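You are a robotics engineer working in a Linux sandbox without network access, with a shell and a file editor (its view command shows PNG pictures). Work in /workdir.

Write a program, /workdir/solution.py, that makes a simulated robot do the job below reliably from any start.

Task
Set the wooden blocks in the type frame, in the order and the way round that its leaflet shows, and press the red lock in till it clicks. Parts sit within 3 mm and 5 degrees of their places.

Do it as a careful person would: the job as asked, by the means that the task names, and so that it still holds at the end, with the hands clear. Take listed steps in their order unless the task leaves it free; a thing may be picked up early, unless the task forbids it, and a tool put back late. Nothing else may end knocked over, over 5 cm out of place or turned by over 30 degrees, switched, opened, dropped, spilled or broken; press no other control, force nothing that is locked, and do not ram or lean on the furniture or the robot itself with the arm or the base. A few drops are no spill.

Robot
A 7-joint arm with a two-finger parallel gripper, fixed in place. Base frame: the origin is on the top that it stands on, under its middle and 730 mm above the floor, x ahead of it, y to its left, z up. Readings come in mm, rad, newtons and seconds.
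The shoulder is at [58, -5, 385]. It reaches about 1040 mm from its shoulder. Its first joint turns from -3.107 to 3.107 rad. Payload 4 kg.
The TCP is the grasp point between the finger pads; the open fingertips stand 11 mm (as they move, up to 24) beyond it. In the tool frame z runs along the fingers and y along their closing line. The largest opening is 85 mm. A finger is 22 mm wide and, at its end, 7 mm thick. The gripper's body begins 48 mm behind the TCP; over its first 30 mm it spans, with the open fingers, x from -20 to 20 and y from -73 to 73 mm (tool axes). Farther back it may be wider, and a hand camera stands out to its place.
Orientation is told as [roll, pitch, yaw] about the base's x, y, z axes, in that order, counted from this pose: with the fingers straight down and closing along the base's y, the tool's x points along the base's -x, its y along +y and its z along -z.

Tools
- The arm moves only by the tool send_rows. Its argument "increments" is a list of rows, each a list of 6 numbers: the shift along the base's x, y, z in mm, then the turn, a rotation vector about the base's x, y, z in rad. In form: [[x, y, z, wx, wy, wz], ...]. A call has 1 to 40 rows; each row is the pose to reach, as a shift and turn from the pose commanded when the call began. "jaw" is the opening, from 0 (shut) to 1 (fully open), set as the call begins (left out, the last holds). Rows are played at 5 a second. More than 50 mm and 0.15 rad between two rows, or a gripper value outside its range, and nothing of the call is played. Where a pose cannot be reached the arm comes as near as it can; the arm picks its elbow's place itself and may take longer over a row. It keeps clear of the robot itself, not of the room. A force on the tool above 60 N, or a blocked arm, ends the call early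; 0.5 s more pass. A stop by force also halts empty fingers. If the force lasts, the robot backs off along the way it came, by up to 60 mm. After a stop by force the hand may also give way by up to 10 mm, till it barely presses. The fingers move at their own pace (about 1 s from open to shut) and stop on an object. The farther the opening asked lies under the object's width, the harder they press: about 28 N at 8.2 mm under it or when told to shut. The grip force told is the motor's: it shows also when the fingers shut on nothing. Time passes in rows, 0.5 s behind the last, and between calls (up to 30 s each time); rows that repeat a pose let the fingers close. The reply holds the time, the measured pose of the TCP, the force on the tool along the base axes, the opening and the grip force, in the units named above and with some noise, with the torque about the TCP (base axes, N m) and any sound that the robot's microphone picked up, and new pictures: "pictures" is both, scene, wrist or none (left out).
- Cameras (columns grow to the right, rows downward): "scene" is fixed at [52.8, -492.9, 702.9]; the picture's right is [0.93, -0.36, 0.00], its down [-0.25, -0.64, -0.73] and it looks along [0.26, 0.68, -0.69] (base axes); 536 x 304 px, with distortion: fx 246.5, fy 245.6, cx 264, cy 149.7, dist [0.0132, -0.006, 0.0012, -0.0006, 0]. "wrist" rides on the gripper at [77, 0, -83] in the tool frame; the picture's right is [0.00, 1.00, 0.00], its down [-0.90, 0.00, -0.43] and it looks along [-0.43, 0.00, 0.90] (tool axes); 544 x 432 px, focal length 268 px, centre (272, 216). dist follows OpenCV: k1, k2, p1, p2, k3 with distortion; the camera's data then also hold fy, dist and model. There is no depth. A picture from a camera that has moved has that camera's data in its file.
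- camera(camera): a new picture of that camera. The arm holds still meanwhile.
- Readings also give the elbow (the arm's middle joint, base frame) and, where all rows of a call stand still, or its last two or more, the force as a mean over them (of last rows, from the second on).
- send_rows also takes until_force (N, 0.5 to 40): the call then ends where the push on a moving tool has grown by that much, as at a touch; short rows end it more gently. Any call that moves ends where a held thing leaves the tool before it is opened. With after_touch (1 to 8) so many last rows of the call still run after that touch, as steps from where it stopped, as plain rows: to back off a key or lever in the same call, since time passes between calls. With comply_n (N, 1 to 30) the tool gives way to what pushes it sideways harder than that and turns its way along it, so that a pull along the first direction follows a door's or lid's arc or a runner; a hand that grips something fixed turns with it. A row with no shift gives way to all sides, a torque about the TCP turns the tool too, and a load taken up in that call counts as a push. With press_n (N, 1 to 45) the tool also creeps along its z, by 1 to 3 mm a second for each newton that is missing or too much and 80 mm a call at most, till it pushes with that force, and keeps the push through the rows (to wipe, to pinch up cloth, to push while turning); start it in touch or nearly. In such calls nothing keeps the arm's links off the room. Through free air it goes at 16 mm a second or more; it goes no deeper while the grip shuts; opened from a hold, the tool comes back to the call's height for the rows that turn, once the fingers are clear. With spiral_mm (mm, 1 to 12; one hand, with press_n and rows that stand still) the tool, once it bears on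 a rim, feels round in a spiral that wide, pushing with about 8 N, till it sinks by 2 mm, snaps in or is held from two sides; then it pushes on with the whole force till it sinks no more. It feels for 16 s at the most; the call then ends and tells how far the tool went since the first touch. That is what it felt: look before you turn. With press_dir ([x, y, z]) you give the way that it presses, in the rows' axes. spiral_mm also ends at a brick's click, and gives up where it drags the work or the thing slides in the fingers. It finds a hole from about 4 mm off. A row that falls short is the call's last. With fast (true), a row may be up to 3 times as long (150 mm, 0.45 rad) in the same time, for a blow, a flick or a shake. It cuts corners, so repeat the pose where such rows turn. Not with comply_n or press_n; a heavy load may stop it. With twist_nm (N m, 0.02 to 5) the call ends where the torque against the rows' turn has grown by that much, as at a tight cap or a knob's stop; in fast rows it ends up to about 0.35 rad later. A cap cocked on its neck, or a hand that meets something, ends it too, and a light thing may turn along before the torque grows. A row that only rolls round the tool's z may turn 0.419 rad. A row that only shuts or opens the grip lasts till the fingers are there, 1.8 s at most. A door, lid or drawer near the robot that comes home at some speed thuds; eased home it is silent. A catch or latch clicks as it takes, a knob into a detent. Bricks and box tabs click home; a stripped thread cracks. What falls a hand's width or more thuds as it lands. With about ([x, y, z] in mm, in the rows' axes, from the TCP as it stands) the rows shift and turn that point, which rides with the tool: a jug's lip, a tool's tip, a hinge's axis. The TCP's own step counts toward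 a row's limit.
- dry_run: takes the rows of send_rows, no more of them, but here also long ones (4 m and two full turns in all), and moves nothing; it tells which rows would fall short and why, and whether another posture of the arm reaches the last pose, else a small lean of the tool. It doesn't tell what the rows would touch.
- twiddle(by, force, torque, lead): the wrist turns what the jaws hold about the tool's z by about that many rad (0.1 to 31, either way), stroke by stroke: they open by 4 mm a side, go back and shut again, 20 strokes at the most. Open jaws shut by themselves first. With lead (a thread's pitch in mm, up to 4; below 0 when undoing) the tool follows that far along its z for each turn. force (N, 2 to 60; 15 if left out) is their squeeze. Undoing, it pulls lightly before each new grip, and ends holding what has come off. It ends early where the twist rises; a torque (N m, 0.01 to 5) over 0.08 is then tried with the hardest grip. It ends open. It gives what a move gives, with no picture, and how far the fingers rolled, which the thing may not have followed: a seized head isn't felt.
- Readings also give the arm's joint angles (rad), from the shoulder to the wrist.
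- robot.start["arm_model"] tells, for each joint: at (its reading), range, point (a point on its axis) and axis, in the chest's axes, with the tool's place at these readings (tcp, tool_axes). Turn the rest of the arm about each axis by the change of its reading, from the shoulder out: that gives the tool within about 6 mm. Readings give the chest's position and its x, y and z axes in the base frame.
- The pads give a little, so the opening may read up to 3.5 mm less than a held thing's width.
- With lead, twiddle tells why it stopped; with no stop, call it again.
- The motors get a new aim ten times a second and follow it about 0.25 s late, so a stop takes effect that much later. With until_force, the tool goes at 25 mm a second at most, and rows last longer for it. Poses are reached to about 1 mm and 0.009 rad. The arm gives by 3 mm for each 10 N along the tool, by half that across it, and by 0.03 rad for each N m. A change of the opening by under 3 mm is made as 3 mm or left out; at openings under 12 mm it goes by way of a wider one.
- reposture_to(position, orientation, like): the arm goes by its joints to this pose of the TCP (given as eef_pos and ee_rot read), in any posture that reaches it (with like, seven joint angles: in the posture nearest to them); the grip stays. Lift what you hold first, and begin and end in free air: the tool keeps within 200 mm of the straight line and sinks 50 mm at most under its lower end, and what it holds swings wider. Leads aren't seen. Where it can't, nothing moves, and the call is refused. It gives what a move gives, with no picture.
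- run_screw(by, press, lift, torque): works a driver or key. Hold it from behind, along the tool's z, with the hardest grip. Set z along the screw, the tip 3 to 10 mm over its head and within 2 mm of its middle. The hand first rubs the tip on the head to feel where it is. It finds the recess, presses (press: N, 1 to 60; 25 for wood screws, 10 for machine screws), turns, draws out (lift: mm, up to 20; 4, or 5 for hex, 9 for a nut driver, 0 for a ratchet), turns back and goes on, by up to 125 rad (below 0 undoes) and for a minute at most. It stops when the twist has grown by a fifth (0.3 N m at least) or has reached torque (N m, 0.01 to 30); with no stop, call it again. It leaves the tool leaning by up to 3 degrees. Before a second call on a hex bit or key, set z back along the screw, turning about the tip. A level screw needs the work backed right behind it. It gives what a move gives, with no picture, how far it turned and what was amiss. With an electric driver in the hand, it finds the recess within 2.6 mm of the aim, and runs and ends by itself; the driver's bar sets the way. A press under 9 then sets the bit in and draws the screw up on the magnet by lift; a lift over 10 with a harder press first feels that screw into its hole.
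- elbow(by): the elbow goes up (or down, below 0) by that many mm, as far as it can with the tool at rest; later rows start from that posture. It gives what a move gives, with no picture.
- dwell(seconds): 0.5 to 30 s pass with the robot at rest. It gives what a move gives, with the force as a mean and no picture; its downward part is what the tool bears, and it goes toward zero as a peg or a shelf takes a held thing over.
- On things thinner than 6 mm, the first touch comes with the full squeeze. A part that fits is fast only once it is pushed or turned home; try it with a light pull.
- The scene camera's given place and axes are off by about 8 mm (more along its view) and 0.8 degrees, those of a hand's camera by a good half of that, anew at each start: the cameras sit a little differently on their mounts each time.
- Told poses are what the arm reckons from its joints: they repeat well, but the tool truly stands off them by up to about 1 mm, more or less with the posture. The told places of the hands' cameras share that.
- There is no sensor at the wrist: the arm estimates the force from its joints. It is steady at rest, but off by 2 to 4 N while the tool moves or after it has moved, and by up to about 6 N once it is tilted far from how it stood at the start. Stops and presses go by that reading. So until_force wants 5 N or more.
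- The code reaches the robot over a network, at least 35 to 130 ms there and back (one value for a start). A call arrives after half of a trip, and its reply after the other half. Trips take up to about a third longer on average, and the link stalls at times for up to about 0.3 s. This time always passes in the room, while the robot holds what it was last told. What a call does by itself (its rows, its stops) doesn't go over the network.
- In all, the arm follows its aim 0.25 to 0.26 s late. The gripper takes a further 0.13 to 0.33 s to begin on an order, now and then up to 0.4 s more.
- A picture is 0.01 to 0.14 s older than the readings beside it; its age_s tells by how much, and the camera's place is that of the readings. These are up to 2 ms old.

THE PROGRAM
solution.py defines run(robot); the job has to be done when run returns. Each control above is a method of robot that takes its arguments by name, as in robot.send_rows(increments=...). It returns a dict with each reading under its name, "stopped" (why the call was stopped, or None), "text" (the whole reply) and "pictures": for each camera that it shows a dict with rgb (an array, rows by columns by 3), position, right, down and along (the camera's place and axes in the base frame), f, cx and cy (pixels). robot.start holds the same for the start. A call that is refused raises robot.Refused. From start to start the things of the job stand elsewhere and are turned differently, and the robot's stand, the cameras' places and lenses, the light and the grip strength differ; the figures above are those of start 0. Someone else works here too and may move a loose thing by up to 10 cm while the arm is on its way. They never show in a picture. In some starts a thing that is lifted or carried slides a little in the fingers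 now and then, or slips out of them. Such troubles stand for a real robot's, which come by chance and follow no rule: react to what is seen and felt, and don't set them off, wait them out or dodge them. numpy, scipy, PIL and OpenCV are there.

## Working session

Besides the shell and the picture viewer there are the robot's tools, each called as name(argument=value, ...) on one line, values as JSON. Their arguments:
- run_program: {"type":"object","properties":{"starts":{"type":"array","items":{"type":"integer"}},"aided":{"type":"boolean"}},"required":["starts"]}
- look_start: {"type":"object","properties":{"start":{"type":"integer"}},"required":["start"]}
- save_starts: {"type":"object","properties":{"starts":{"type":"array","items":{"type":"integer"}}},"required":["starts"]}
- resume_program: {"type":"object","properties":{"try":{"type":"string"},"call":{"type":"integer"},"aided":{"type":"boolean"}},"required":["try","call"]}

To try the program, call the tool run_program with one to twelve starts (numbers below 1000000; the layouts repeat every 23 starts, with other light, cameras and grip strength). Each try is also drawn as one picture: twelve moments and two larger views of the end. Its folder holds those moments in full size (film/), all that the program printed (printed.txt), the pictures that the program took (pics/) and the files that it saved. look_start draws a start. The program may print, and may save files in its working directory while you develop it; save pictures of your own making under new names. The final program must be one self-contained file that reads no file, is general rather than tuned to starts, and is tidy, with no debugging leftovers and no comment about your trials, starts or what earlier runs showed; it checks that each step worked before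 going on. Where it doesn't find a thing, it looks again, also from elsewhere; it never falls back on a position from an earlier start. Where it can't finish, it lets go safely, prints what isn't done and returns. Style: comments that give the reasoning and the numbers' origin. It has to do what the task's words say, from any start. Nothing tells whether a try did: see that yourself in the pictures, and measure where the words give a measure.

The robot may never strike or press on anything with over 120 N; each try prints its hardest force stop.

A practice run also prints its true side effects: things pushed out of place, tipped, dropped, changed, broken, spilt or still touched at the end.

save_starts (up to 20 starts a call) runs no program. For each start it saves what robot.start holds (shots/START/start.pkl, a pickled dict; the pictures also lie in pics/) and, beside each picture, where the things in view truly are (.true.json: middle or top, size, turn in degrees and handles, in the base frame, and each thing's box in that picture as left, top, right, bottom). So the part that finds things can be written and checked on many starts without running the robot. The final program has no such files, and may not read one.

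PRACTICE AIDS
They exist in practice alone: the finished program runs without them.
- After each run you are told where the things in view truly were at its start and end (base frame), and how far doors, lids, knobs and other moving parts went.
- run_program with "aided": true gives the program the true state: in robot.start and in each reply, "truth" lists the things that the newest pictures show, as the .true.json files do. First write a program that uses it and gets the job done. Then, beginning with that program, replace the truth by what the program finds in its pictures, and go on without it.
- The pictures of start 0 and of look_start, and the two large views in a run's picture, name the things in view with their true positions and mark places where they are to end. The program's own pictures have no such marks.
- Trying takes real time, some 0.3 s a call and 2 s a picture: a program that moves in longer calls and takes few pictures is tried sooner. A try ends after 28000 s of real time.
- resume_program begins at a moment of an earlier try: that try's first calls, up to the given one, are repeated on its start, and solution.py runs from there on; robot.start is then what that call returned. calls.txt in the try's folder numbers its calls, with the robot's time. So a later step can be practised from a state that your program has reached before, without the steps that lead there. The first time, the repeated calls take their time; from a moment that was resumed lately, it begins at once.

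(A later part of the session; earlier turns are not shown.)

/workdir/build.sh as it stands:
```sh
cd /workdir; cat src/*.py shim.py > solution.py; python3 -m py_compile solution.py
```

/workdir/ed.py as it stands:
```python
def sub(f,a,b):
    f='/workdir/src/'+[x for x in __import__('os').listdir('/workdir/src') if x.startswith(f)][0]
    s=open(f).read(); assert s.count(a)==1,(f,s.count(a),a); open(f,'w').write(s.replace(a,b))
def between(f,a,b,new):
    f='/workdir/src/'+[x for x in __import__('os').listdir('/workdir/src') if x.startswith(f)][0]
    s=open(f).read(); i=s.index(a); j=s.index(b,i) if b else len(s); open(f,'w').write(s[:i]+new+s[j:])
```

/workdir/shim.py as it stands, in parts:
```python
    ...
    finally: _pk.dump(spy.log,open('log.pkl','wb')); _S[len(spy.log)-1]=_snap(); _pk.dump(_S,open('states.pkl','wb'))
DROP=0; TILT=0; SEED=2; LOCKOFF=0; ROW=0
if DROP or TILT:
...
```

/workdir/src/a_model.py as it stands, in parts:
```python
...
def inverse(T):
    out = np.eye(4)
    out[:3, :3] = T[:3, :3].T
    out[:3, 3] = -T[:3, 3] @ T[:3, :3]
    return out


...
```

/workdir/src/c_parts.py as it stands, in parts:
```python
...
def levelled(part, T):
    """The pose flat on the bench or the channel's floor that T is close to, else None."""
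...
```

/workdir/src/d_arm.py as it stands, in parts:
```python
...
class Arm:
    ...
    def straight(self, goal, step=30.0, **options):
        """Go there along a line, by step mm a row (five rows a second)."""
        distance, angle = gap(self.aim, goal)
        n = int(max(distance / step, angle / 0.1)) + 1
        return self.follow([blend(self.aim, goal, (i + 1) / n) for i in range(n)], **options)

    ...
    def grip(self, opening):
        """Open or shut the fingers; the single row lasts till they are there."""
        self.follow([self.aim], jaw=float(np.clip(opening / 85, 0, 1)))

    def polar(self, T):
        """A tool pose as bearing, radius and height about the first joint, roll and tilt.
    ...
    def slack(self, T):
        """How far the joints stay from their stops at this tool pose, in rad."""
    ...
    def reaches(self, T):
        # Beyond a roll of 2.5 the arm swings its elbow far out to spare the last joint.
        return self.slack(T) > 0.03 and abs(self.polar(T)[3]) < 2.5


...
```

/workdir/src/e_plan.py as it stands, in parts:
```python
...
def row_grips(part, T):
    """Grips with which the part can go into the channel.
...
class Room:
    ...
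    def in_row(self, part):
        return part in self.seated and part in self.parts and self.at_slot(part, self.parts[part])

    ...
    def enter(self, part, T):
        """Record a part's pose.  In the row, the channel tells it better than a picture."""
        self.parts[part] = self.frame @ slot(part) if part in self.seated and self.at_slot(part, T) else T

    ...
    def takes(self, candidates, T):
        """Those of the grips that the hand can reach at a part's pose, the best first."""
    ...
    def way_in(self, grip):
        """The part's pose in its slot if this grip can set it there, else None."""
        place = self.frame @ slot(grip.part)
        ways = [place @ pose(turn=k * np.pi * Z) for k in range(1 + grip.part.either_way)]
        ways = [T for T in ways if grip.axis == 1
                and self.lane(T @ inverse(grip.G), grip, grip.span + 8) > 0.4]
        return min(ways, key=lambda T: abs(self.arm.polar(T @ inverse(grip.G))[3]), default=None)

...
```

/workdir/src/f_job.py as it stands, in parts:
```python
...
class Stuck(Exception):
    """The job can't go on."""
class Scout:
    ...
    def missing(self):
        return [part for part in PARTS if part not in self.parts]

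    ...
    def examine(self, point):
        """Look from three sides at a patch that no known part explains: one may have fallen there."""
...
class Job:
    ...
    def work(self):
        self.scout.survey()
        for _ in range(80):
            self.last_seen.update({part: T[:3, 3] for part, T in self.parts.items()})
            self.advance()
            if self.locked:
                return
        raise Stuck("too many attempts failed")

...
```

```bash
cd /workdir && cat src/b_vision.py src/c_parts.py
```

```text
# ---------------------------------------------------------------- pictures

def sample(image, uv, how=cv2.INTER_LINEAR, outside=0):
    """The image at pixel positions given as an array (rows, columns, 2)."""
    return cv2.remap(image, uv.astype(np.float32), None, how, borderValue=outside)


def fill(image, polygons, value):
    cv2.fillPoly(image, [np.round(p * 16).astype(np.int32) for p in polygons], value, shift=4)


def hull(uv):
    return cv2.convexHull(uv.astype(np.float32))[:, 0]


def colour_classes(rgb):
    """Sort pixels into neutral, wood and ruddy by their ratios of red to green and to blue."""
    log = np.log(cv2.GaussianBlur(rgb, (0, 0), 0.6) + 12)
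    rb, rg = log[..., 0] - log[..., 2], log[..., 0] - log[..., 1]
    # The bench is grey, so the pale pixels tell this camera's colour cast.
    pale = (np.abs(rb) < 0.35) & (np.abs(rg) < 0.2) & (log[..., 1] >= np.median(log[..., 1]))
    if pale.any():
        rb, rg = rb - np.median(rb[pale]), rg - np.median(rg[pale])
    # Log ratios (rb, rg) are about: wood (0.75, 0.22), pink (0.5, 1.0), red (1.2, 1.1).
    # The limits lie near half way from grey, where a blurred edge has its middle.
    classes = np.full(rb.shape, NEUTRAL, np.uint8)
    classes[rb > 0.33] = WOOD
    classes[(rg > 0.25) & (rg > 0.2 + 0.4 * rb)] = RUDDY
    return classes


class View:
    """A picture and where it was taken from."""

    def __init__(self, picture, mount=np.eye(4), tool=None, opening=None):
        axes = np.array([picture[k] for k in ("right", "down", "along")], float).T
        self.told = pose(picture["position"], Rotation.from_matrix(axes).as_rotvec())
        self.pose = self.told @ mount
        self.focal = np.array([picture["f"], picture.get("fy", picture["f"])])
        self.centre = np.array([picture["cx"], picture["cy"]]) - 0.5    # to pixel middles
        self.k1 = picture["dist"][0] if "dist" in picture else 0.0      # the other terms are tiny
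        self.rgb = np.asarray(picture["rgb"], np.float32)
        self.grey = np.log(self.rgb.mean(axis=2) + 12)
        self.open = np.zeros(self.grey.shape, np.uint8)                 # 1 where the room shows
        self.open[3:-3, 3:-3] = 1
        if tool is not None:
            for piece in finger_pieces(opening):
                fill(self.open, [hull(self.project(apply(tool, piece)))], 0)
            self.open = cv2.erode(self.open, np.ones((5, 5), np.uint8))
        self.screens = []                                               # boxes that block the sight
        self.classes = np.where(self.open, colour_classes(self.rgb), UNKNOWN).astype(np.uint8)

    @property
    def eye(self):
        return self.pose[:3, 3]

    def project(self, points, camera=None):
        """Pixels of points; those behind the camera fall far outside the picture."""
        camera = self.pose if camera is None else camera
        p = (points - camera[:3, 3]) @ camera[:3, :3]
        xy = p[..., :2] / np.maximum(p[..., 2:], np.abs(p[..., :2]).max(-1, keepdims=True) / 4 + 1e-9)
        if self.k1:
            xy = xy * (1 + self.k1 * np.sum(xy ** 2, axis=-1, keepdims=True))
        return xy * self.focal + self.centre

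    def on_level(self, uv, z):
        """Where a pixel's ray meets the level z (hand camera, which has no distortion)."""
        ray = self.pose[:3, :3] @ np.append((uv - self.centre) / self.focal, 1)
        return self.eye + ray * (z - self.eye[2]) / min(ray[2], -1e-3)

    def shows(self, points, blockers=()):
        seen = sample(self.open, self.project(points)[None], cv2.INTER_NEAREST)[0] > 0
        for box in (*self.screens, *blockers):
            seen &= ~box.hides(self.eye, points)
        return seen

    def share(self, point, colour):
        """How much of a level 4 mm patch round a point has this colour."""
        patch = point + np.array([(x, y, 0) for x in (-2, 0, 2) for y in (-2, 0, 2)])
        return np.mean(sample(self.classes, self.project(patch)[None], cv2.INTER_NEAREST) == colour)

    def from_above(self, T, xs, ys):
        """Log brightness and visibility on a grid in the plane z = 0 of a pose."""
        grid = np.stack(np.broadcast_arrays(xs[None, :], ys[:, None], 0.0), axis=-1)
        uv = self.project(apply(T, grid))
        return sample(self.grey, uv), sample(self.open, uv, cv2.INTER_NEAREST)


# ---------------------------------------------------------------- fitting a shape to its edges

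def find_edges(view, shape, T, reach, blockers=()):
    """Seek a shape's edges within reach pixels of where the pose T puts them.

    Gives the points found (in the shape's axes), their pixels, the edges' normals in the
    picture, and how many points should have been visible.
    """
    points, ways, brighter = shape.edges(apply(inverse(T), view.eye))
    world = apply(T, points)
    seen = view.shows(world, blockers)
    if not seen.any():
        return np.zeros((0, 3)), np.zeros((0, 2)), np.zeros((0, 2)), 0
    points = points[seen]
    uv = view.project(world[seen])
    way = unit(view.project(apply(T, points + ways[seen])) - uv)
    normal = way[:, ::-1] * (-1, 1)
    steps = np.arange(-reach - 1, reach + 1.01, 0.5)
    line = uv[:, None] + steps[None, :, None] * normal[:, None]
    profile = sum(sample(view.rgb, line + side * way[:, None], cv2.INTER_CUBIC)
                  for side in (-1.2, 0, 1.2)) / 3
    slope = profile[:, 2:] - profile[:, :-2]
    toward = view.project(apply(T, points + brighter[seen])) - uv
    signed = slope.sum(axis=2) * np.sign(np.sum(toward * normal, axis=1))[:, None] / np.sqrt(3)
    slope = np.where(brighter[seen].any(axis=1)[:, None], signed, np.linalg.norm(slope, axis=2))
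    before, here, after, steps = slope[:, :-2], slope[:, 1:-1], slope[:, 2:], steps[2:-2]
    # Peaks of 6 grey levels a pixel stand out from the grain; of those, near ones are preferred.
    merit = np.where((here >= before) & (here >= after) & (here > 6),
                     here * np.exp(-(steps / reach) ** 2), 0)
    at = np.arange(len(uv)), merit.argmax(axis=1)
    offset = steps[at[1]] + 0.25 * (before[at] - after[at]) / np.minimum(
        before[at] - 2 * here[at] + after[at], -1e-6)
    found = merit[at] > 0
    return points[found], (uv + offset[:, None] * normal)[found], normal[found], len(uv)


def solve(misfit, x, spread, scale):
    """One robust Gauss-Newton round for the pixel misfits; x is expected within +-spread of 0."""
    r = misfit(x)
    J = np.array([(misfit(x + 1e-5 * e) - r) / 1e-5 for e in np.eye(len(x))]).T
    prior, step = np.diag(1 / np.square(spread)), np.zeros(len(x))
    weight = np.ones(len(r))
    for _ in range(8):
        step = -np.linalg.solve(J.T @ (J * weight[:, None]) + prior, J.T @ (weight * r) + prior @ x)
        weight = 1 / (1 + ((r + J @ step) / scale) ** 2)
    return x + step, r + J @ step


def fit_pose(views, shape, T, spread, blockers=(), reaches=(4, 3, 2, 1.5), axes=np.eye(4)):
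    """Fit a pose to edges.  spread: how far it may shift along and turn about those axes.

    Gives the pose and the share of the visible edge points that lie within a pixel of it.
    """
    def moved(x):
        return shifted(turned(T, axes[:3, :3] @ x[3:]), axes[:3, :3] @ x[:3])

    def misfit(x):
        return np.concatenate([np.sum((v.project(apply(moved(x), p)) - uv) * n, axis=1)
                               for v, (p, uv, n, _) in zip(views, found)])

    x = np.zeros(6)
    for reach in reaches:
        found = [find_edges(v, shape, moved(x), reach, blockers) for v in views]
        if sum(len(f[0]) for f in found) < 15:
            return T, 0.0
        x, rest = solve(misfit, x, spread, reach / 4)
    return moved(x), np.sum(np.abs(rest) < 1) / sum(f[3] for f in found)


def on_bench(shift, turn):
    """The spread of a thing that lies level at a known height."""
    return np.array([shift, shift, 0.01, 1e-4, 1e-4, turn])


# ---------------------------------------------------------------- finding the frame

def spot_frame(view):
    """The likeliest place of the frame in one picture, and a score up to 1.

    Seen from above, the rim is a closed dark line with brighter ground on both sides.
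    """
    pitch = 2.5
    axis = np.arange(-800, 801, pitch)
    grey, visible = view.from_above(pose((0, 0, RIM)), axis, axis)
    grey = np.where(visible, cv2.GaussianBlur(grey, (0, 0), 0.7), np.nan).astype(np.float32)
    # The frame has to lie where the arm can work in it.
    radius = np.hypot(axis[None, :], axis[:, None])
    long, short = (int(round((i + o) / 2 / pitch)) for i, o in zip(INNER, OUTER))
    middle = (len(axis) - 1) / 2
    best = (-1.0, None)
    for degrees in np.arange(0, 180, 2.5):
        spin = cv2.getRotationMatrix2D((middle, middle), degrees, 1)
        image = cv2.warpAffine(grey, spin, grey.shape, borderValue=np.nan)
        sides = []
        for across, apart, size in ((0, short, (2 * long, 1)), (1, long, (1, 2 * short))):
            flank = np.minimum(np.roll(image, 6, across), np.roll(image, -6, across))
            # Capped, so that a long faint line counts for more than a short black one.
            line = cv2.blur(np.nan_to_num(np.clip((flank - image) / 0.2, -1, 1)), size)
            sides.append([np.roll(line, s * apart, across) for s in (-1, 1)])
        score = 0.7 * np.minimum(*sides[0]) + 0.15 * (sides[1][0] + sides[1][1])
        score[(radius < 200) | (radius > 650)] = -1
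        row, column = np.unravel_index(score.argmax(), score.shape)
        if score[row, column] > best[0]:
            T = pose(turn=np.radians(degrees) * Z) @ pose((axis[column], axis[row], 0))
            best = (score[row, column], T)
    return best


def snap(views, shape, T, along, across):
    """Slide a shape over calibrated views, by up to so many mm, to where its edges agree best."""
    for dx, dy, step, turn in ((along, across, 2.0, 0.015), (3, 3, 1.0, 0.004)):
        shifts = np.array([(x, y, 0) for x in np.arange(-dx, dx + 0.1, step)
                           for y in np.arange(-dy, dy + 0.1, step)])
        yaws = turn * np.arange(-4, 5)
        score = np.zeros((len(yaws), len(shifts)))
        for view in views:
            points, _, brighter = shape.edges(apply(inverse(T), view.eye))
            seen = view.shows(apply(T, points))
            if not seen.any():
                continue
            points, brighter = points[seen], brighter[seen]
            up = unit(view.project(apply(T, points + brighter)) - view.project(apply(T, points)))
            grey = cv2.GaussianBlur(view.grey, (0, 0), 0.8)
            for row, yaw in zip(score, yaws):
                uv = view.project(apply(T, apply(pose(turn=yaw * Z), points) + shifts[:, None]))
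                row += np.clip(sample(grey, uv + up) - sample(grey, uv - up), -0.2, 0.2).sum(1)
        i, j = np.unravel_index(score.argmax(), score.shape)
        T = T @ pose(shifts[j], yaws[i] * Z)
    return T


def calibrate(views, things, mount, reaches, guesses=None):
    """Fit the camera's true seat on the hand, and the poses of things on the bench, to the views.

    guesses[view, thing] is where that view alone puts the thing; if given, only those count.
    Gives the correction to the told camera pose, the poses, and the share of edges that fit.
    """
    x = np.r_[mount[:3, 3], turn_of(mount), np.zeros(3 * len(things))]
    # The seat is told to be off by about 5 mm and 0.5 degrees.
    spread = np.array([5, 5, 5, 0.01, 0.01, 0.01] + [20, 20, 0.2] * len(things))

    def unpack(x):
        return pose(x[:3], x[3:6]), {thing: T @ flat(dx, dy, 0, yaw) for (thing, T), (dx, dy, yaw)
                                     in zip(things.items(), x[6:].reshape(-1, 3))}

    def misfit(x):
        mount, poses = unpack(x)
        return np.concatenate([np.sum((v.project(apply(poses[thing], p), v.told @ mount) - uv) * n, 1)
                               for (v, thing), (p, uv, n, _) in found.items()])

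    for reach in reaches:
        near = guesses or {(v, thing): T for v in views for thing, T in unpack(x)[1].items()}
        found = {key: find_edges(*key, T, reach) for key, T in near.items()}
        x, rest = solve(misfit, x, spread, reach / 4)
        if not guesses:
            for view in views:
                view.pose = view.told @ unpack(x)[0]
    for view in views:
        view.pose = view.told @ unpack(x)[0]
    return *unpack(x), np.sum(np.abs(rest) < 1) / max(1, sum(f[3] for f in found.values()))


def brass_at(views, point):
    """How yellow a point is, as the mean over the views that show it."""
    return np.mean([v.share(point, WOOD) for v in views if v.shows(point + 2 * CUBE).all()] or [0])


def find_leaflet(views, frame):
    """The middle of the leaflet's foot (x along it, y toward the wall).

    It is a straight step from the grey bench up to white paper, 420 long, behind the frame.
    """
    pitch = 2.0
    xs, ys = np.arange(-500, 501, pitch), np.arange(44, 341, pitch)
    best = (-np.inf, None)
    for yaw in np.radians(np.arange(-24, 25, 1.5)):
        T = frame @ pose(turn=yaw * Z)
        total, count = 0, 0
        for view in views:
            grey, visible = view.from_above(T, xs, ys)
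            seen = visible[4:] & visible[:-4]
            total = total + np.clip((grey[4:] - grey[:-4]) / 0.25, -1, 1) * seen
            count = count + seen
        score = cv2.blur((total / np.maximum(count, 1)).astype(np.float32), (int(420 / pitch), 1),
                         borderType=cv2.BORDER_CONSTANT)
        row, column = np.unravel_index(score.argmax(), score.shape)
        if score[row, column] > best[0]:
            best = (score[row, column], T @ pose((xs[column], ys[row + 2], 0)))
    return snap(views, Leaflet, best[1], 50, 4)


# ---------------------------------------------------------------- finding the parts

def correlate(window, template):
    return cv2.matchTemplate(window, template, cv2.TM_CCORR)


class Patch:
    """A square of a view round a point, against which likenesses of parts are slid.

    The camera smears colour but keeps brightness sharp.  So colour tells a part's
    silhouette, and green, in which black and pink ink are both dark, tells its glyph.
    """

    PITCH = 1.25    # mm to a patch pixel: a letter's 7.5 mm stroke is six pixels wide
    BORDER = 3      # pixels of bare ground expected round a part

    def __init__(self, view, classes, point, radius):
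        self.view = view
        depth = max(40.0, (point - view.eye) @ view.pose[:3, 2])
        self.zoom = depth / view.focal[0] / self.PITCH
        n = int(radius / self.PITCH)
        self.corner = view.project(point) - n / self.zoom
        grid = np.dstack(np.meshgrid(np.arange(2 * n), np.arange(2 * n))) / self.zoom + self.corner
        self.classes = sample(self.split(classes), grid)
        self.seen = self.classes.sum(axis=2)
        self.green = sample(view.rgb[..., 1], grid) / 255

    @staticmethod
    def split(classes):
        return np.eye(4, 3, dtype=np.float32)[classes]

    def match(self, part, T, slide, glyph=1.0):
        """Slide the part's likeness by up to that many mm; gives the best score (to 1) and pose.

        glyph is the credit for the printing face if it is turned away and can't be checked.
        """
        def pixels(points):
            return (self.view.project(points) - self.corner) * self.zoom

        corners = apply(T, part.corners)
        outline = hull(pixels(corners))
        low = np.floor(outline.min(axis=0)).astype(int) - self.BORDER
        size = np.ceil(outline.max(axis=0)).astype(int) + self.BORDER + 1 - low
        n = int(slide / self.PITCH)
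        first, last = np.maximum(low - n, 0), np.clip(low + size + n, 0, len(self.seen))
        if np.any(last - first < size):
            return 0.0, T
        window = np.s_[first[1]:last[1], first[0]:last[0]]
        seen, green = self.seen[window], self.green[window]
        drawn = np.full(size[::-1], UNKNOWN, np.uint8)
        cv2.polylines(drawn, [np.round((outline - low) * 16).astype(np.int32)], True, NEUTRAL,
                      2 * self.BORDER - 1, shift=4)
        fill(drawn, [outline - low], part.colour)
        if part.glyph and unit(apply(inverse(T), self.view.eye) - BODY / 2 * Z)[2] > 0.2:
            face, ink = np.zeros((2, *drawn.shape), np.uint8)
            fill(face, [hull(pixels(corners[1::2])) - low], 1)
            face = cv2.erode(face, np.ones((2, 2), np.uint8), anchor=(1, 1))
            for height in (0, RELIEF):
                fill(ink, [pixels(apply(T, g + height * Z)) - low for g in part.glyph], 1)
            drawn[ink > 0] = part.ink
            glyph = self.ink_contrast(seen, green, np.float32(face), np.float32(ink & face))
        expected = np.float32(drawn != UNKNOWN)
        # A part may be hidden by a third at no loss.
        silhouette = (correlate(self.classes[window], self.split(drawn))
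                      / np.maximum(correlate(seen, expected), 0.67 * expected.sum()))
        score = silhouette * (0.4 + 0.6 * glyph)
        row, column = np.unravel_index(score.argmax(), score.shape)
        by = (first + (column, row) - low) / self.zoom
        middle = self.view.on_level(self.view.project(T[:3, 3]) + by, T[2, 3])
        return float(score[row, column]), shifted(T, middle - T[:3, 3])

    @staticmethod
    def ink_contrast(seen, green, face, ink):
        """The correlation of ink with darkness over the visible pixels of the face."""
        n = correlate(seen, face) + 1
        inked, mean = correlate(seen, ink) / n, correlate(seen * green, face) / n
        variance = np.maximum(correlate(seen * green ** 2, face) / n - mean ** 2, 1e-4)
        return (inked * mean - correlate(seen * green, ink) / n) / np.sqrt(
            variance * np.maximum(inked * (1 - inked), 0.1))


def climb(match, part, T, slide, axes=(Z,)):
    """Improve a match by turning the part about these axes, in steps of 0.1 and then 0.04 rad."""
    best = match(part, T, slide)
    for step in (0.1, 0.04):
        for _ in range(10):
            start = best
            for sign, axis in itertools.product((1, -1), axes):
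                tried = match(part, turned(best[1], sign * step * axis), 4)
                if tried[0] > best[0] + 0.001:
                    best = tried
            if best is start:
                break
    return best


def without(view, known):
    """The view's classes, with the parts at these poses blanked out."""
    classes = view.classes.copy()
    for part, T in known.items():
        fill(classes, [hull(view.project(apply(T, CUBE * (part.half + (0.7, 0.7, 1.5)))))], UNKNOWN)
    return classes


def blobs(view, classes):
    """Coloured patches of a part's size or a few parts', as (middle, radius, ruddy share)."""
    coloured = ((classes == WOOD) | (classes == RUDDY)).astype(np.uint8)
    joined = cv2.morphologyEx(coloured, cv2.MORPH_CLOSE, np.ones((5, 5), np.uint8))
    count, labels = cv2.connectedComponents(cv2.morphologyEx(joined, cv2.MORPH_OPEN, np.ones((3, 3))))
    for label in range(1, count):
        rows, columns = np.nonzero(labels == label)
        if len(rows) < 40:
            continue
        outline = np.array([view.on_level(uv, BODY / 2) for uv in hull(np.c_[columns, rows])])
        middle = (outline.min(axis=0) + outline.max(axis=0)) / 2
        radius = np.linalg.norm(outline - middle, axis=1).max()
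        # The smallest face, the end of the I, has 400 square mm.
        if (cv2.contourArea(np.float32(outline[:, :2])) > 380 and radius < 110
                and view.shows(outline).any()):
            yield middle, radius, np.mean(classes[rows, columns] == RUDDY)


def could_be(part, ruddy):
    """Whether a blob with this share of pink or red can hold the part."""
    if part is LOCK:
        return ruddy > 0.25
    return ruddy < 0.8 and (part.ink != RUDDY or ruddy > 0.02)


UPRIGHT = np.eye(4)
ON_EDGE = [pose(turn=sign * np.pi / 2 * axis) for axis in (Y, X) for sign in (1, -1)]
FACE_DOWN = pose(turn=np.pi * X)
MATCHED = 0.6       # right matches score 0.7 to 0.9; another letter of like width scores below them
ANYHOW = (5, 5, 5, 0.2, 0.2, 0.2)       # the spread of a part that may lie raised and tilted


def resting(part, xy, yaw, way=UPRIGHT):
    """The pose of a part that lies on the bench, turned over by way."""
    return flat(*xy, -part.lowest(way), yaw) @ way


def levelled(part, T):
    """The pose flat on the bench or the channel's floor that T is close to, else None."""
    axis = np.abs(T[2, :3]).argmax()
    lean = np.cross(T[:3, axis] * np.sign(T[2, axis]), Z)
    level = turned(T, unit(lean) * np.arcsin(np.linalg.norm(lean)))
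    drop = min(part.lowest(level), part.lowest(level) - FLOOR, key=abs)
    return shifted(level, -drop * Z) if np.linalg.norm(lean) < 0.07 and drop < 2.5 else None


def hole_agrees(view, part, T, blockers):
    """Whether the view bears out which way up the lock lies: only its underside has a dark hole."""
    for normal in (Z, X, -X, -Z) if part is LOCK else ():
        points = apply(T, normal * part.half + np.outer((-12, -2, 0, 2, 12), Y))
        if (unit(view.eye - points[2]) @ T[:3, :3] @ normal > 0.4
                and view.shows(points, blockers).all()):
            grey = sample(view.grey, view.project(points)[None])[0]
            # The hole is darker than the face by about 1.3 in log brightness.
            if (min(grey[0], grey[4]) - grey[1:4].min() > 0.4) != (normal[2] < 0):
                return False
    return True


def sightings(view, parts, known, plausible):
    """Every good match of these parts, upright, to the view's blobs, as (score, pose, part)."""
    classes, found = without(view, known), []
    for middle, radius, ruddy in blobs(view, classes):
        if not plausible(middle):
            continue
        patch = Patch(view, classes, middle, radius + 55)
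        for part in (p for p in parts if could_be(p, ruddy)):
            tried = [patch.match(part, resting(part, middle[:2], yaw), max(10, radius - 20))
                     for yaw in np.arange(0, np.pi * (2 - part.either_way), np.pi / 10)]
            for score, T in sorted(tried, key=lambda t: -t[0])[:2]:
                if score > MATCHED - 0.1:
                    found.append((*climb(patch.match, part, T, 8), part))
    return found


def in_sight(view, part, T, known):
    """Whether most of a part's upper side shows in the view."""
    corners = apply(T, part.corners)
    top = corners[np.argsort(corners[:, 2])[4:]]
    points = np.vstack([k * top + (1 - k) * top.mean(axis=0) for k in (0.2, 0.5, 0.7, 0.9)])
    others = [p.box(U) for p, U in known.items() if p is not part]
    return view.shows(points + RELIEF * Z, others).mean() > 0.75


def rematch(view, part, T, slide, known):
    """Score and pose of a part near where it is believed to be; None if the view doesn't show it."""
    if not in_sight(view, part, T, known):
        return None
    classes = without(view, {p: U for p, U in known.items() if p is not part})
    return climb(Patch(view, classes, T[:3, 3], slide + 55).match, part, T, slide)


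def seek(views, parts, known, plausible):
    """Poses of those of the parts that the views show upright on the bench."""
    found = [s for view in views if parts for s in sightings(view, parts, known, plausible)]
    rated = []
    for _, T, part in sorted(found, key=lambda s: -s[0]):
        if not any(p is part and gap(T, U)[0] < 20 and gap(T, U)[1] < 0.3 for _, U, p in rated):
            scores = [m[0] for m in (rematch(v, part, T, 16, known) for v in views) if m]
            # The added middling score makes a match count for more the more views bear it out.
            rated.append((np.mean(scores + [MATCHED]), T, part))
    poses = {}
    for score, T, part in sorted(rated, key=lambda s: -s[0]):
        if score > MATCHED + 0.01 and part not in poses and all(
                gap(T, U)[0] > 18 for U in poses.values()):
            poses[part] = T
    return poses


def seek_fallen(views, part, point, known, blockers):
    """The merit and pose of a part that lies anyhow near a point, in views from several sides."""
    patches = [Patch(view, without(view, known), point, 100) for view in views]

    def match(part, T, slide):
        """Match in each view, and put the part where the lines of sight meet."""
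        scores, A, b = [], 1e-3 * np.eye(3), np.zeros(3)
        for patch in patches:
            score, U = patch.match(part, T, slide, 0.5 if part.glyph else 1.0)
            sight = unit(U[:3, 3] - patch.view.eye)
            across = score * (np.eye(3) - np.outer(sight, sight))
            scores, A, b = scores + [score], A + across, b + across @ (U[:3, 3] - T[:3, 3])
        return np.mean(scores), shifted(T, np.linalg.solve(A, b))

    rated = []
    for way in (UPRIGHT, *ON_EDGE, FACE_DOWN):
        tried = [match(part, resting(part, point[:2], yaw, way), 35)
                 for yaw in np.arange(0, np.pi * (2 - part.either_way), np.pi / 10)]
        for _, T in sorted(tried, key=lambda t: -t[0])[:3]:
            T, support = fit_pose(views, part, climb(match, part, T, 10, (Z, X, Y))[1], ANYHOW, blockers)
            sure = (all(hole_agrees(view, part, T, blockers) for view in views)
                    and min(box.distance(apply(T, 0.6 * part.body)).min() for box in blockers) > -3)
            rated.append((sure * support * match(part, T, 2)[0], T))
    return max(rated, key=lambda r: r[0])
```

```bash
cd /workdir && rm -rf src_v3 && cp -r src src_v3 && cat > tmp/e1.py <<'EOF'
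import sys; sys.path.insert(0,'/workdir')
from ed import sub
sub('d','''    def reaches(self, T):
        # Beyond a roll of 2.5 the arm swings its elbow far out to spare the last joint.
        return self.slack(T) > 0.03 and abs(self.polar(T)[3]) < 2.5
''','''    def reaches(self, T, spare=0.0):
        """Whether the arm can hold this tool pose with so many rad to spare."""
        # Beyond a roll of 2.5 the arm swings its elbow far out to spare the last joint.
        return self.slack(T) > 0.03 + spare and abs(self.polar(T)[3]) < 2.5 - spare
''')
sub('e','''    def way_in(self, grip):
''','''    def way_in(self, grip, spare=0.0):
''')
sub('e','''        ways = [T for T in ways if grip.axis == 1
                and self.lane''','''        ways = [T for T in ways if grip.axis == 1 and self.arm.reaches(T @ inverse(grip.G), spare)
                and self.lane''')
sub('e','''        return next((g for g in self.takes(row_grips(part, T), T) if self.way_in(g) is not None), None)
''','''        # The part may come to sit in the fingers up to 0.03 rad otherwise than planned.
        return next((g for g in self.takes(row_grips(part, T), T) if self.way_in(g, 0.03) is not None), None)
''')
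sub('f','''        arm.grip(grip.span + spare)
''','''        arm.grip(max(grip.span, arm.opening) + spare)
''')
sub('f','''            arm.straight(top)
            return False
''','''            arm.straight(top)
            self.doubt(part)
            return False
''')
sub('f','''    def take(self, grip):
''','''    def doubt(self, part):
        """The fingers can't get at a part where it is believed to lie: measure it afresh."""
        self.doubted.append(part)
        if self.doubted.count(part) > 4:
            raise Stuck(f"the fingers can't get at the {part.name}")
        self.scout.examine(self.parts.pop(part)[:3, 3])

    def take(self, grip):
''')
sub('f','''            raise Stuck(f"the fingers can't get at the {part.name}")
        if not self.take(grip):
''','''            return self.doubt(part)
        if not self.take(grip):
''')
sub('f','''        self.locked = False

''','''        self.doubted = []
        self.locked = False

''')
sub('f','''        # The row is not blanked out, as the part may lie on top of it.
        loose = {p: T for p, T in self.parts.items() if not self.room.in_row(p)}
        if len(views) > 1 and self.missing():
''','''        while len(views) > 1 and self.missing():
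            # The row is not blanked out, as the part may lie on top of it.
            loose = {p: T for p, T in self.parts.items() if not self.room.in_row(p)}
''')
sub('f','''            if merit > 0.35:
                self.room.enter(part, T if levelled(part, T) is None else levelled(part, T))
''','''            if merit < 0.35:
                return
            self.room.enter(part, T if levelled(part, T) is None else levelled(part, T))
''')
EOF
python3 tmp/e1.py && sh build.sh && cat t18.py && cat rep.py && ls runs | tail -40 | tr '\n' ' '
```

```text
from dv import *
import re,glob,os
# rerun seek_fallen on every logged examination with the present code
for run in sys.argv[1:]:
    cur=0; L=LOG(run)
    for line in open(f'runs/{run}/notes.txt'):
        m=re.match(r'\s+#(\d+)',line)
        if m: cur=int(m.group(1))
        if line.startswith('EXAMINE'):
            pt=np.array(line[line.index('[')+1:line.index(']')].split(),float); w=line[line.index(']')+1:].split(); p=BY[w[1]]
            j=job_at(run,cur); j.parts.pop(p,None); cs=[c for c in cams(run) if c<=cur][-3:]
            loose={q:T for q,T in j.parts.items() if not j.room.in_row(q)}
            m,T=seek_fallen([j.view(c) for c in cs],p,pt,loose,j.scout.blockers(p))
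            t=[t for c in cs for t in L[c][2]['truth'] if NAMES.get(t['name'])==p.name][-1]
            print(run,cur,p.name,'was',w[2],'now %.2f'%m,T[:3,3]-t['centre'],'tilt %.0f/%d'%(np.degrees(tilt_of(T)),t['tilt']),'yaw %.0f/%d'%(np.degrees(yaw_of(T)),t['yaw']),flush=True)
from dv import *
import re
def report(run,first=0,last=9999,verbose=False):
    L=LOG(run); cur=0; tr={}; prev=None; seen=0; stops=0
    for line in open(f'runs/{run}/notes.txt'):
        line=line.rstrip(); m=re.match(r'\s+#(\d+)',line)
        if m:
            cur=int(m.group(1))
            for t in L[cur][2].get('truth') or []: tr[NAMES.get(t['name'],t['name'])]=t
            if not(first<=cur<=last): continue
            if verbose: print(line[:150])
            elif ('stopped' in line and 'changed by as much' not in line and 'left the tool' not in line) or 'out of reach' in line:
                stops+=1
                if stops<4: print(line[:190])
            continue
        if not(first<=cur<=last): continue
        if not verbose and re.match(r'(fit |frame|slid|recognise|stock|fit_all|down 0 \[ *[\d.]+ +-?[\d.]+ +-?[01]\.|in hand (0\.[789]|1)\S* \[ *\S+ +\S+ +-?0\.)',line): continue
        w=[x for x in re.split(r'\s+',line) if x in BY]
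        ex=''
        if w and re.search('EXAMINE|FOUND|FORGET|TAKE|fit ',line) and w[0] in tr:
            t=tr[w[0]]; ex=' <true %s y%.0f t%.0f>'%(np.array(t['centre']).astype(int),t['yaw'],t.get('tilt',0))
        if line.startswith('TAKE'): line=' '.join(line.split()[:6])
        s=re.sub(r'\s+',' ',line)[:140]+ex
        if s==prev: seen+=1; continue
        if seen: print('   (x%d)'%seen); seen=0
        prev=s; print(cur,s)
    if seen: print('   (x%d)'%seen)
if __name__=='__main__':
    a=sys.argv[1:]
    if len(a)>1 and a[1].isdigit(): report(a[0],int(a[1]),int(a[2]),len(a)>3)
    else:
        for r in a: print('==',r); report(r)
012_start10 012_start3 012_start5 012_start7 013_start0 013_start1 013_start10 013_start11 013_start2 013_start3 013_start4 013_start6 013_start8 014_start26 014_start28 014_start32 014_start34 015_start28 016_start26 016_start28 016_start30 016_start32 017_start28 017_start30 017_start32 018_start23 018_start24 018_start25 019_start46 019_start47 019_start48 019_start49 019_start50 019_start51 019_start52 019_start53 019_start54 019_start55 019_start56 019_start57 
```

```bash
cd /workdir && sed -i 's/^DROP=0; TILT=0; SEED=2; LOCKOFF=0; ROW=0/DROP=0.3; TILT=0; SEED=2; LOCKOFF=0; ROW=1/' shim.py && sh build.sh && sed -i 's/for _ in range(80):/for _ in range(30):/' solution.py && grep -n "^DROP" solution.py
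```

```text
1741:DROP=0.3; TILT=0; SEED=2; LOCKOFF=0; ROW=1
```

run_program(starts=[25,76,72], aided=true)

```text
start 25: the program ran to its end; ended at 512 s after 244 calls; force stops 0; side effects: none; picture: runs/020_start25/film.png
truly, at the start (base frame, mm): drop block middle [644.0, -277.0, 12.0], turned -115.0 degrees; letter t block middle [478.0, -304.0, 12.0], turned -136.0 degrees; letter n block middle [241.0, -295.0, 12.0], turned -161.0 degrees; letter i block middle [396.0, -290.0, 12.0], turned 86.0 degrees; letter r block middle [631.0, -166.0, 12.0], turned -147.0 degrees; letter p block middle [297.0, -95.0, 12.0], turned 126.0 degrees; leaf block middle [184.0, -376.0, 12.0], turned 139.0 degrees; red lock middle [546.0, -103.0, 10.0], turned 27.0 degrees
truly, at the end (base frame, mm): drop block middle [244.0, -215.0, 20.0], turned 0.0 degrees; letter t block middle [273.0, -215.0, 20.0], turned 0.0 degrees; letter n block middle [309.0, -215.0, 20.0], turned 0.0 degrees; letter i block middle [338.0, -215.0, 20.0], turned 180.0 degrees; letter r block middle [366.0, -215.0, 20.0], turned -1.0 degrees; letter p block middle [402.0, -215.0, 20.0], turned 0.0 degrees; leaf block middle [442.0, -215.0, 20.0], turned 0.0 degrees; red lock middle [477.0, -215.0, 18.0], turned 0.0 degrees; type leaflet middle [432.0, 70.0, 133.0], turned -4.0 degrees; scrap tray middle [805.0, -215.0, 13.0], turned 0.0 degrees

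start 76: the program ran to its end; ended at 577 s after 298 calls; force stops 0; side effects: none; picture: runs/020_start76/film.png
truly, at the start (base frame, mm): drop block middle [581.0, 2.0, 12.0], turned -48.0 degrees; letter t block middle [472.0, 472.0, 12.0], turned -149.0 degrees; letter n block middle [720.0, 144.0, 12.0], turned 150.0 degrees; letter i block middle [261.0, -56.0, 12.0], turned -60.0 degrees; letter r block middle [570.0, 78.0, 12.0], turned -50.0 degrees; letter p block middle [179.0, -17.0, 12.0], turned -141.0 degrees; leaf block middle [431.0, -51.0, 12.0], turned -176.0 degrees; red lock middle [580.0, 299.0, 10.0], turned 120.0 degrees; type leaflet middle [309.0, 233.0, 133.0], turned 46.0 degrees
truly, at the end (base frame, mm): drop block middle [325.0, 21.0, 20.0], turned 45.0 degrees; letter t block middle [346.0, 41.0, 20.0], turned 45.0 degrees; letter n block middle [371.0, 66.0, 20.0], turned -135.0 degrees; letter i block middle [391.0, 87.0, 20.0], turned -135.0 degrees; letter r block middle [411.0, 107.0, 20.0], turned 45.0 degrees; letter p block middle [436.0, 132.0, 20.0], turned 45.0 degrees; leaf block middle [464.0, 161.0, 20.0], turned 45.0 degrees; red lock middle [489.0, 185.0, 18.0], turned -135.0 degrees; type leaflet middle [309.0, 229.0, 133.0], turned 45.0 degrees; scrap tray middle [721.0, 417.0, 13.0], turned 45.0 degrees
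truly, parts that move: kit box inner wall turns from 90 (shut) to 0 (open) degrees: 0 at the start, 0 to 0 on the way, 0 at the end; kit box wall top turns from 90 (shut) to 0 (open) degrees: -0 at the start, -0 to -0 on the way, -0 at the end; kit box right front ear turns from 90 (shut) to 0 (open) degrees: -0 at the start, -0 to -0 on the way, -0 at the end; kit box front wall turns from 90 (shut) to 0 (open) degrees: -0 at the start, -0 to -0 on the way, -0 at the end; kit box left front ear turns from 90 (shut) to 0 (open) degrees: -0 at the start, -0 to -0 on the way, -0 at the end

start 72: the program ran to its end; ended at 435 s after 229 calls; force stops 0; side effects: none; picture: runs/020_start72/film.png
truly, at the start (base frame, mm): drop block middle [358.0, 434.0, 12.0], turned -107.0 degrees; letter t block middle [93.0, 319.0, 12.0], turned 85.0 degrees; letter n block middle [183.0, 452.0, 12.0], turned 132.0 degrees; letter i block middle [585.0, 315.0, 12.0], turned -43.0 degrees; letter r block middle [468.0, 182.0, 12.0], turned -139.0 degrees; letter p block middle [571.0, 477.0, 12.0], turned -126.0 degrees; leaf block middle [475.0, 484.0, 12.0], turned 122.0 degrees; red lock middle [282.0, 404.0, 10.0], turned 67.0 degrees; scrap tray middle [-105.0, 315.0, 13.0], turned -180.0 degrees; long clamp bar middle [-290.0, 455.0, 5.0], turned -178.0 degrees
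truly, at the end (base frame, mm): drop block middle [456.0, 315.0, 20.0], turned 180.0 degrees; letter t block middle [427.0, 315.0, 20.0], turned 180.0 degrees; letter n block middle [391.0, 315.0, 20.0], turned 0.0 degrees; letter i block middle [362.0, 315.0, 20.0], turned 0.0 degrees; letter r block middle [334.0, 315.0, 20.0], turned 180.0 degrees; letter p block middle [298.0, 315.0, 20.0], turned 180.0 degrees; leaf block middle [259.0, 315.0, 20.0], turned 180.0 degrees; red lock middle [223.0, 315.0, 18.0], turned 0.0 degrees; scrap tray middle [-105.0, 315.0, 13.0], turned -180.0 degrees; type leaflet middle [454.0, 16.0, 133.0], turned -175.0 degrees
```

```bash
cd /workdir && export OMP_NUM_THREADS=1 OPENBLAS_NUM_THREADS=1 && python3 rep.py 020_start25 020_start76 020_start72 | cut -c1-170; cat runs/020_start*/printed.txt
```

```text
== 020_start25
11 TAKE drop axis 1 cost 0.3 <true [ 644 -277   12] y-115 t0>
20 INJECTED DROP drop
20 LOST drop
30 EXAMINE [ 231.78 -211.93 10.5 ] 3 drop 0.86 [ 241.54 -209.63 28.06] [0.01 0.01 1. ] 17.25 <true [ 242 -210   30] y0 t0>
30 TAKE drop axis 1 cost 0.5 <true [ 242 -210   30] y0 t0>
38 in hand 0.93 [-0.19 0.44 -2.2 ] [-0. -0.03 0. ]
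45 TAKE T axis 1 cost 0.3 <true [ 478 -304   12] y-136 t0>
60 TAKE N axis 1 cost 1.6 <true [ 241 -295   12] y-161 t0>
69 INJECTED DROP N
69 LOST N
73  FORGET T 1 0.23 <true [ 274 -215   20] y0 t0>
79 EXAMINE [ 274.1 -220.77 10.5 ] 3 N 0.77 [ 276.38 -208.88 42.17] [ 0. -0. 1.] 31.58 <true [ 277 -209   43] y5 t0>
79 EXAMINE [ 274.1 -220.77 10.5 ] 3 T 0.0 [ 245.74 -214.54 23.04] [-0.04 0.27 0.96] 5.54 <true [ 274 -215   20] y0 t0>
79 TAKE N axis 1 cost -2.1 <true [ 277 -209   43] y5 t0>
85 SET DOWN N [ 278.11 -314.44 10.5 ] [0. 0. 1.]
92  FOUND in row T <true [ 274 -215   20] y0 t0>
92 TAKE N axis 1 cost 0.3 <true [ 280 -315   12] y0 t0>
107 TAKE I axis 1 cost 1.6 <true [ 396 -290   12] y86 t0>
116 INJECTED DROP I
116 LOST I
132  FORGET T 1 0.54 <true [ 273 -215   20] y0 t0>
132 EXAMINE [ 272.2 -214.41 18.5 ] 3 I 0.68 [ 282.12 -219.59 41.96] [-0.17 0.04 0.99] 28.97 <true [ 283 -220   43] y178 t10>
132 EXAMINE [ 272.2 -214.41 18.5 ] 3 T 0.57 [ 272.18 -214.99 18.65] [-0.07 -0. 1. ] 7.06 <true [ 273 -215   20] y0 t0>
132 TAKE I axis 1 cost 8.8 <true [ 283 -220   43] y178 t10>
147 TAKE R axis 1 cost 0.3 <true [ 631 -166   12] y-147 t0>
162 TAKE P axis 1 cost -2.1 <true [297 -95  12] y126 t0>
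168 SET DOWN P [ 319.19 -114.66 10.5 ] [0. 0. 1.]
173 TAKE P axis 1 cost 0.3 <true [ 320 -114   12] y45 t0>
188 TAKE leaf axis 1 cost -2.1 <true [ 184 -376   12] y139 t0>
194 SET DOWN leaf [ 177.78 -373.9 10.5 ] [0. 0. 1.]
199 TAKE leaf axis 1 cost 0.3 <true [ 178 -374   12] y-1 t0>
205 LOST leaf
209  FOUND leaf <true [ 177 -379   12] y4 t0>
209 TAKE leaf axis 1 cost 0.3 <true [ 177 -379   12] y4 t0>
224 TAKE lock axis 1 cost 0.3 <true [ 546 -103   10] y27 t0>
235 down [0.59 0.29 1.2 ]
240 pressed -0.7 snap
== 020_start76
11 TAKE drop axis 1 cost 0.3 <true [581   2  12] y-48 t0>
32  FOUND T <true [472 472  12] y-149 t0>
32 TAKE T axis 1 cost -2.1 <true [472 472  12] y-149 t0>
38 SET DOWN T [617.11 202.35 10.5 ] [0. 0. 1.]
43 TAKE T axis 1 cost 0.3 <true [618 202  12] y90 t0>
58 TAKE N axis 1 cost 0.3 <true [720 144  12] y150 t0>
67 INJECTED DROP N
67 LOST N
71  FORGET T 1 0.43 <true [346  42  20] y45 t0>
77 EXAMINE [337.09 46.2 10.5 ] 3 N 0.61 [339.66 40.52 42.09] [-0. -0.02 1. ] 30.92 <true [341  41  43] y-153 t0>
77 EXAMINE [337.09 46.2 10.5 ] 3 T 0.0 [324.1 23.61 20.61] [-0.14 0.24 0.96] 2.31 <true [346  42  20] y45 t0>
77 TAKE N axis 1 cost -2.0 <true [341  41  43] y-153 t0>
83 SET DOWN N [476.79 31.73 10.5 ] [0. 0. 1.]
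90  FOUND in row T <true [346  42  20] y45 t0>
90 TAKE N axis 1 cost 0.3 <true [478  32  12] y-135 t0>
97 LOST N
101  FOUND N <true [477  32  12] y-134 t0>
101 TAKE N axis 1 cost 0.3 <true [477  32  12] y-134 t0>
116 TAKE I axis 1 cost 11.2 <true [261 -56  12] y-60 t0>
131 TAKE R axis 1 cost 0.3 <true [570  78  12] y-50 t0>
140 INJECTED DROP R
140 LOST R
150 EXAMINE [411.87 102.43 10.5 ] 3 R 0.61 [404.5 106.39 33.55] [-0.52 0.24 0.82] 9.29 <true [407 107  32] y76 t34>
150 TAKE R axis 1 cost 10.8 <true [407 107  32] y76 t34>
165 TAKE P axis 0 cost 10.8 <true [179 -17  12] y-141 t0>
171 SET DOWN P [ 308.18 -139.07 10.5 ] [0. 0. 1.]
172 LOST P
176  FOUND P <true [192 -23  12] y-128 t0>
176 TAKE P axis 0 cost 7.8 <true [192 -23  12] y-128 t0>
182 SET DOWN P [ 308.18 -139.07 10.5 ] [0. 0. 1.]
187 TAKE P axis 1 cost 0.3 <true [ 309 -140   12] y-44 t0>
198 down 0 [6.13 0.16 2.49]
202 TAKE leaf axis 0 cost -2.1 <true [431 -51  12] y-176 t0>
208 SET DOWN leaf [420.77 -53.49 10.5 ] [0. 0. 1.]
213 TAKE leaf axis 1 cost 0.3 <true [422 -53  12] y0 t0>
220 LOST leaf
224  FOUND leaf <true [460 -14  12] y40 t0>
224 TAKE leaf axis 1 cost 0.3 <true [460 -14  12] y40 t0>
239 TAKE lock axis 1 cost 0.3 <true [580 299  10] y120 t0>
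246 LOST lock
250  FOUND lock <true [538 249  10] y0 t180>
250 TAKE lock axis 0 cost 15.2 <true [538 249  10] y0 t180>
256 SET DOWN lock [560.18 258.55 25. ] [0. 1. 0.]
261 TAKE lock axis 0 cost 23.3 <true [560 260  25] y-179 t90>
267 SET DOWN lock [560.18 258.55 10.5 ] [0. 0. 1.]
272 TAKE lock axis 1 cost 0.3 <true [562 259  10] y135 t0>
286 down [ 0.4 -0.27 1.3 ]
291 pressed -0.6 snap
== 020_start72
11 TAKE drop axis 1 cost 0.3 <true [358 434  12] y-107 t0>
20 INJECTED DROP drop
20 LOST drop
30 EXAMINE [443.61 323.71 10.5 ] 3 drop 0.88 [442.99 317.5 23.89] [-0. -0.22 0.97] 8.03 <true [443 317  25] y-152 t13>
30 EXAMINE [443.61 323.71 10.5 ] 3 T 0.06 [441.72 304.18 -1.38] [-0.19 0.2 -0.96] -19.45 <true [ 93 319  12] y85 t0>
30 TAKE drop axis 1 cost 6.0 <true [443 317  25] y-152 t13>
47  FOUND T <true [ 93 319  12] y85 t0>
47 TAKE T axis 1 cost 0.3 <true [ 93 319  12] y85 t0>
56 INJECTED DROP T
56 LOST T
66 EXAMINE [423.31 305.82 10.5 ] 3 T 0.66 [414.9 308.44 29.51] [-0.97 0.23 0.06] 8.12 <true [414 308  29] y-90 t86>
66 TAKE T axis 1 cost 24.6 <true [414 308  29] y-90 t86>
72 SET DOWN T [380.6 215.11 10.5 ] [0. 0. 1.]
74 in hand 0.18 [ -0.27 0.3 -17.08] [-0. 0. 0.01]
77 TAKE T axis 1 cost 0.3 <true [380 216  12] y179 t0>
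92 TAKE N axis 1 cost 0.3 <true [183 452  12] y132 t0>
107 TAKE I axis 1 cost 1.6 <true [585 315  12] y-43 t0>
118 down 0 [ 5.77 -0.21 10.72]
120 down 0.7 [6.05 0.92 2.59]
124 TAKE R axis 1 cost 0.3 <true [468 182  12] y-139 t0>
130 LOST R
134  FOUND R <true [471 176  12] y-137 t0>
134 TAKE R axis 1 cost 0.3 <true [471 176  12] y-137 t0>
149 TAKE P axis 1 cost 0.3 <true [571 477  12] y-126 t0>
164 TAKE leaf axis 1 cost 0.3 <true [475 484  12] y122 t0>
173 INJECTED DROP leaf
173 LOST leaf
183 EXAMINE [334.96 262.83 10.5 ] 3 leaf 0.84 [342.29 264.87 22.72] [ 0.01 -0.62 0.78] -1.22 <true [342 264  24] y-180 t38>
183 TAKE leaf axis 0 cost 6.2 <true [342 264  24] y-180 t38>
189 SET DOWN leaf [340.6 215.02 10.5 ] [0. 0. 1.]
194 TAKE leaf axis 1 cost 0.3 <true [341 215  12] y-180 t0>
209 TAKE lock axis 1 cost 0.3 <true [282 404  10] y67 t0>
220 down [-0.5 -0.07 1.1 ]
225 pressed -0.4 snap
```

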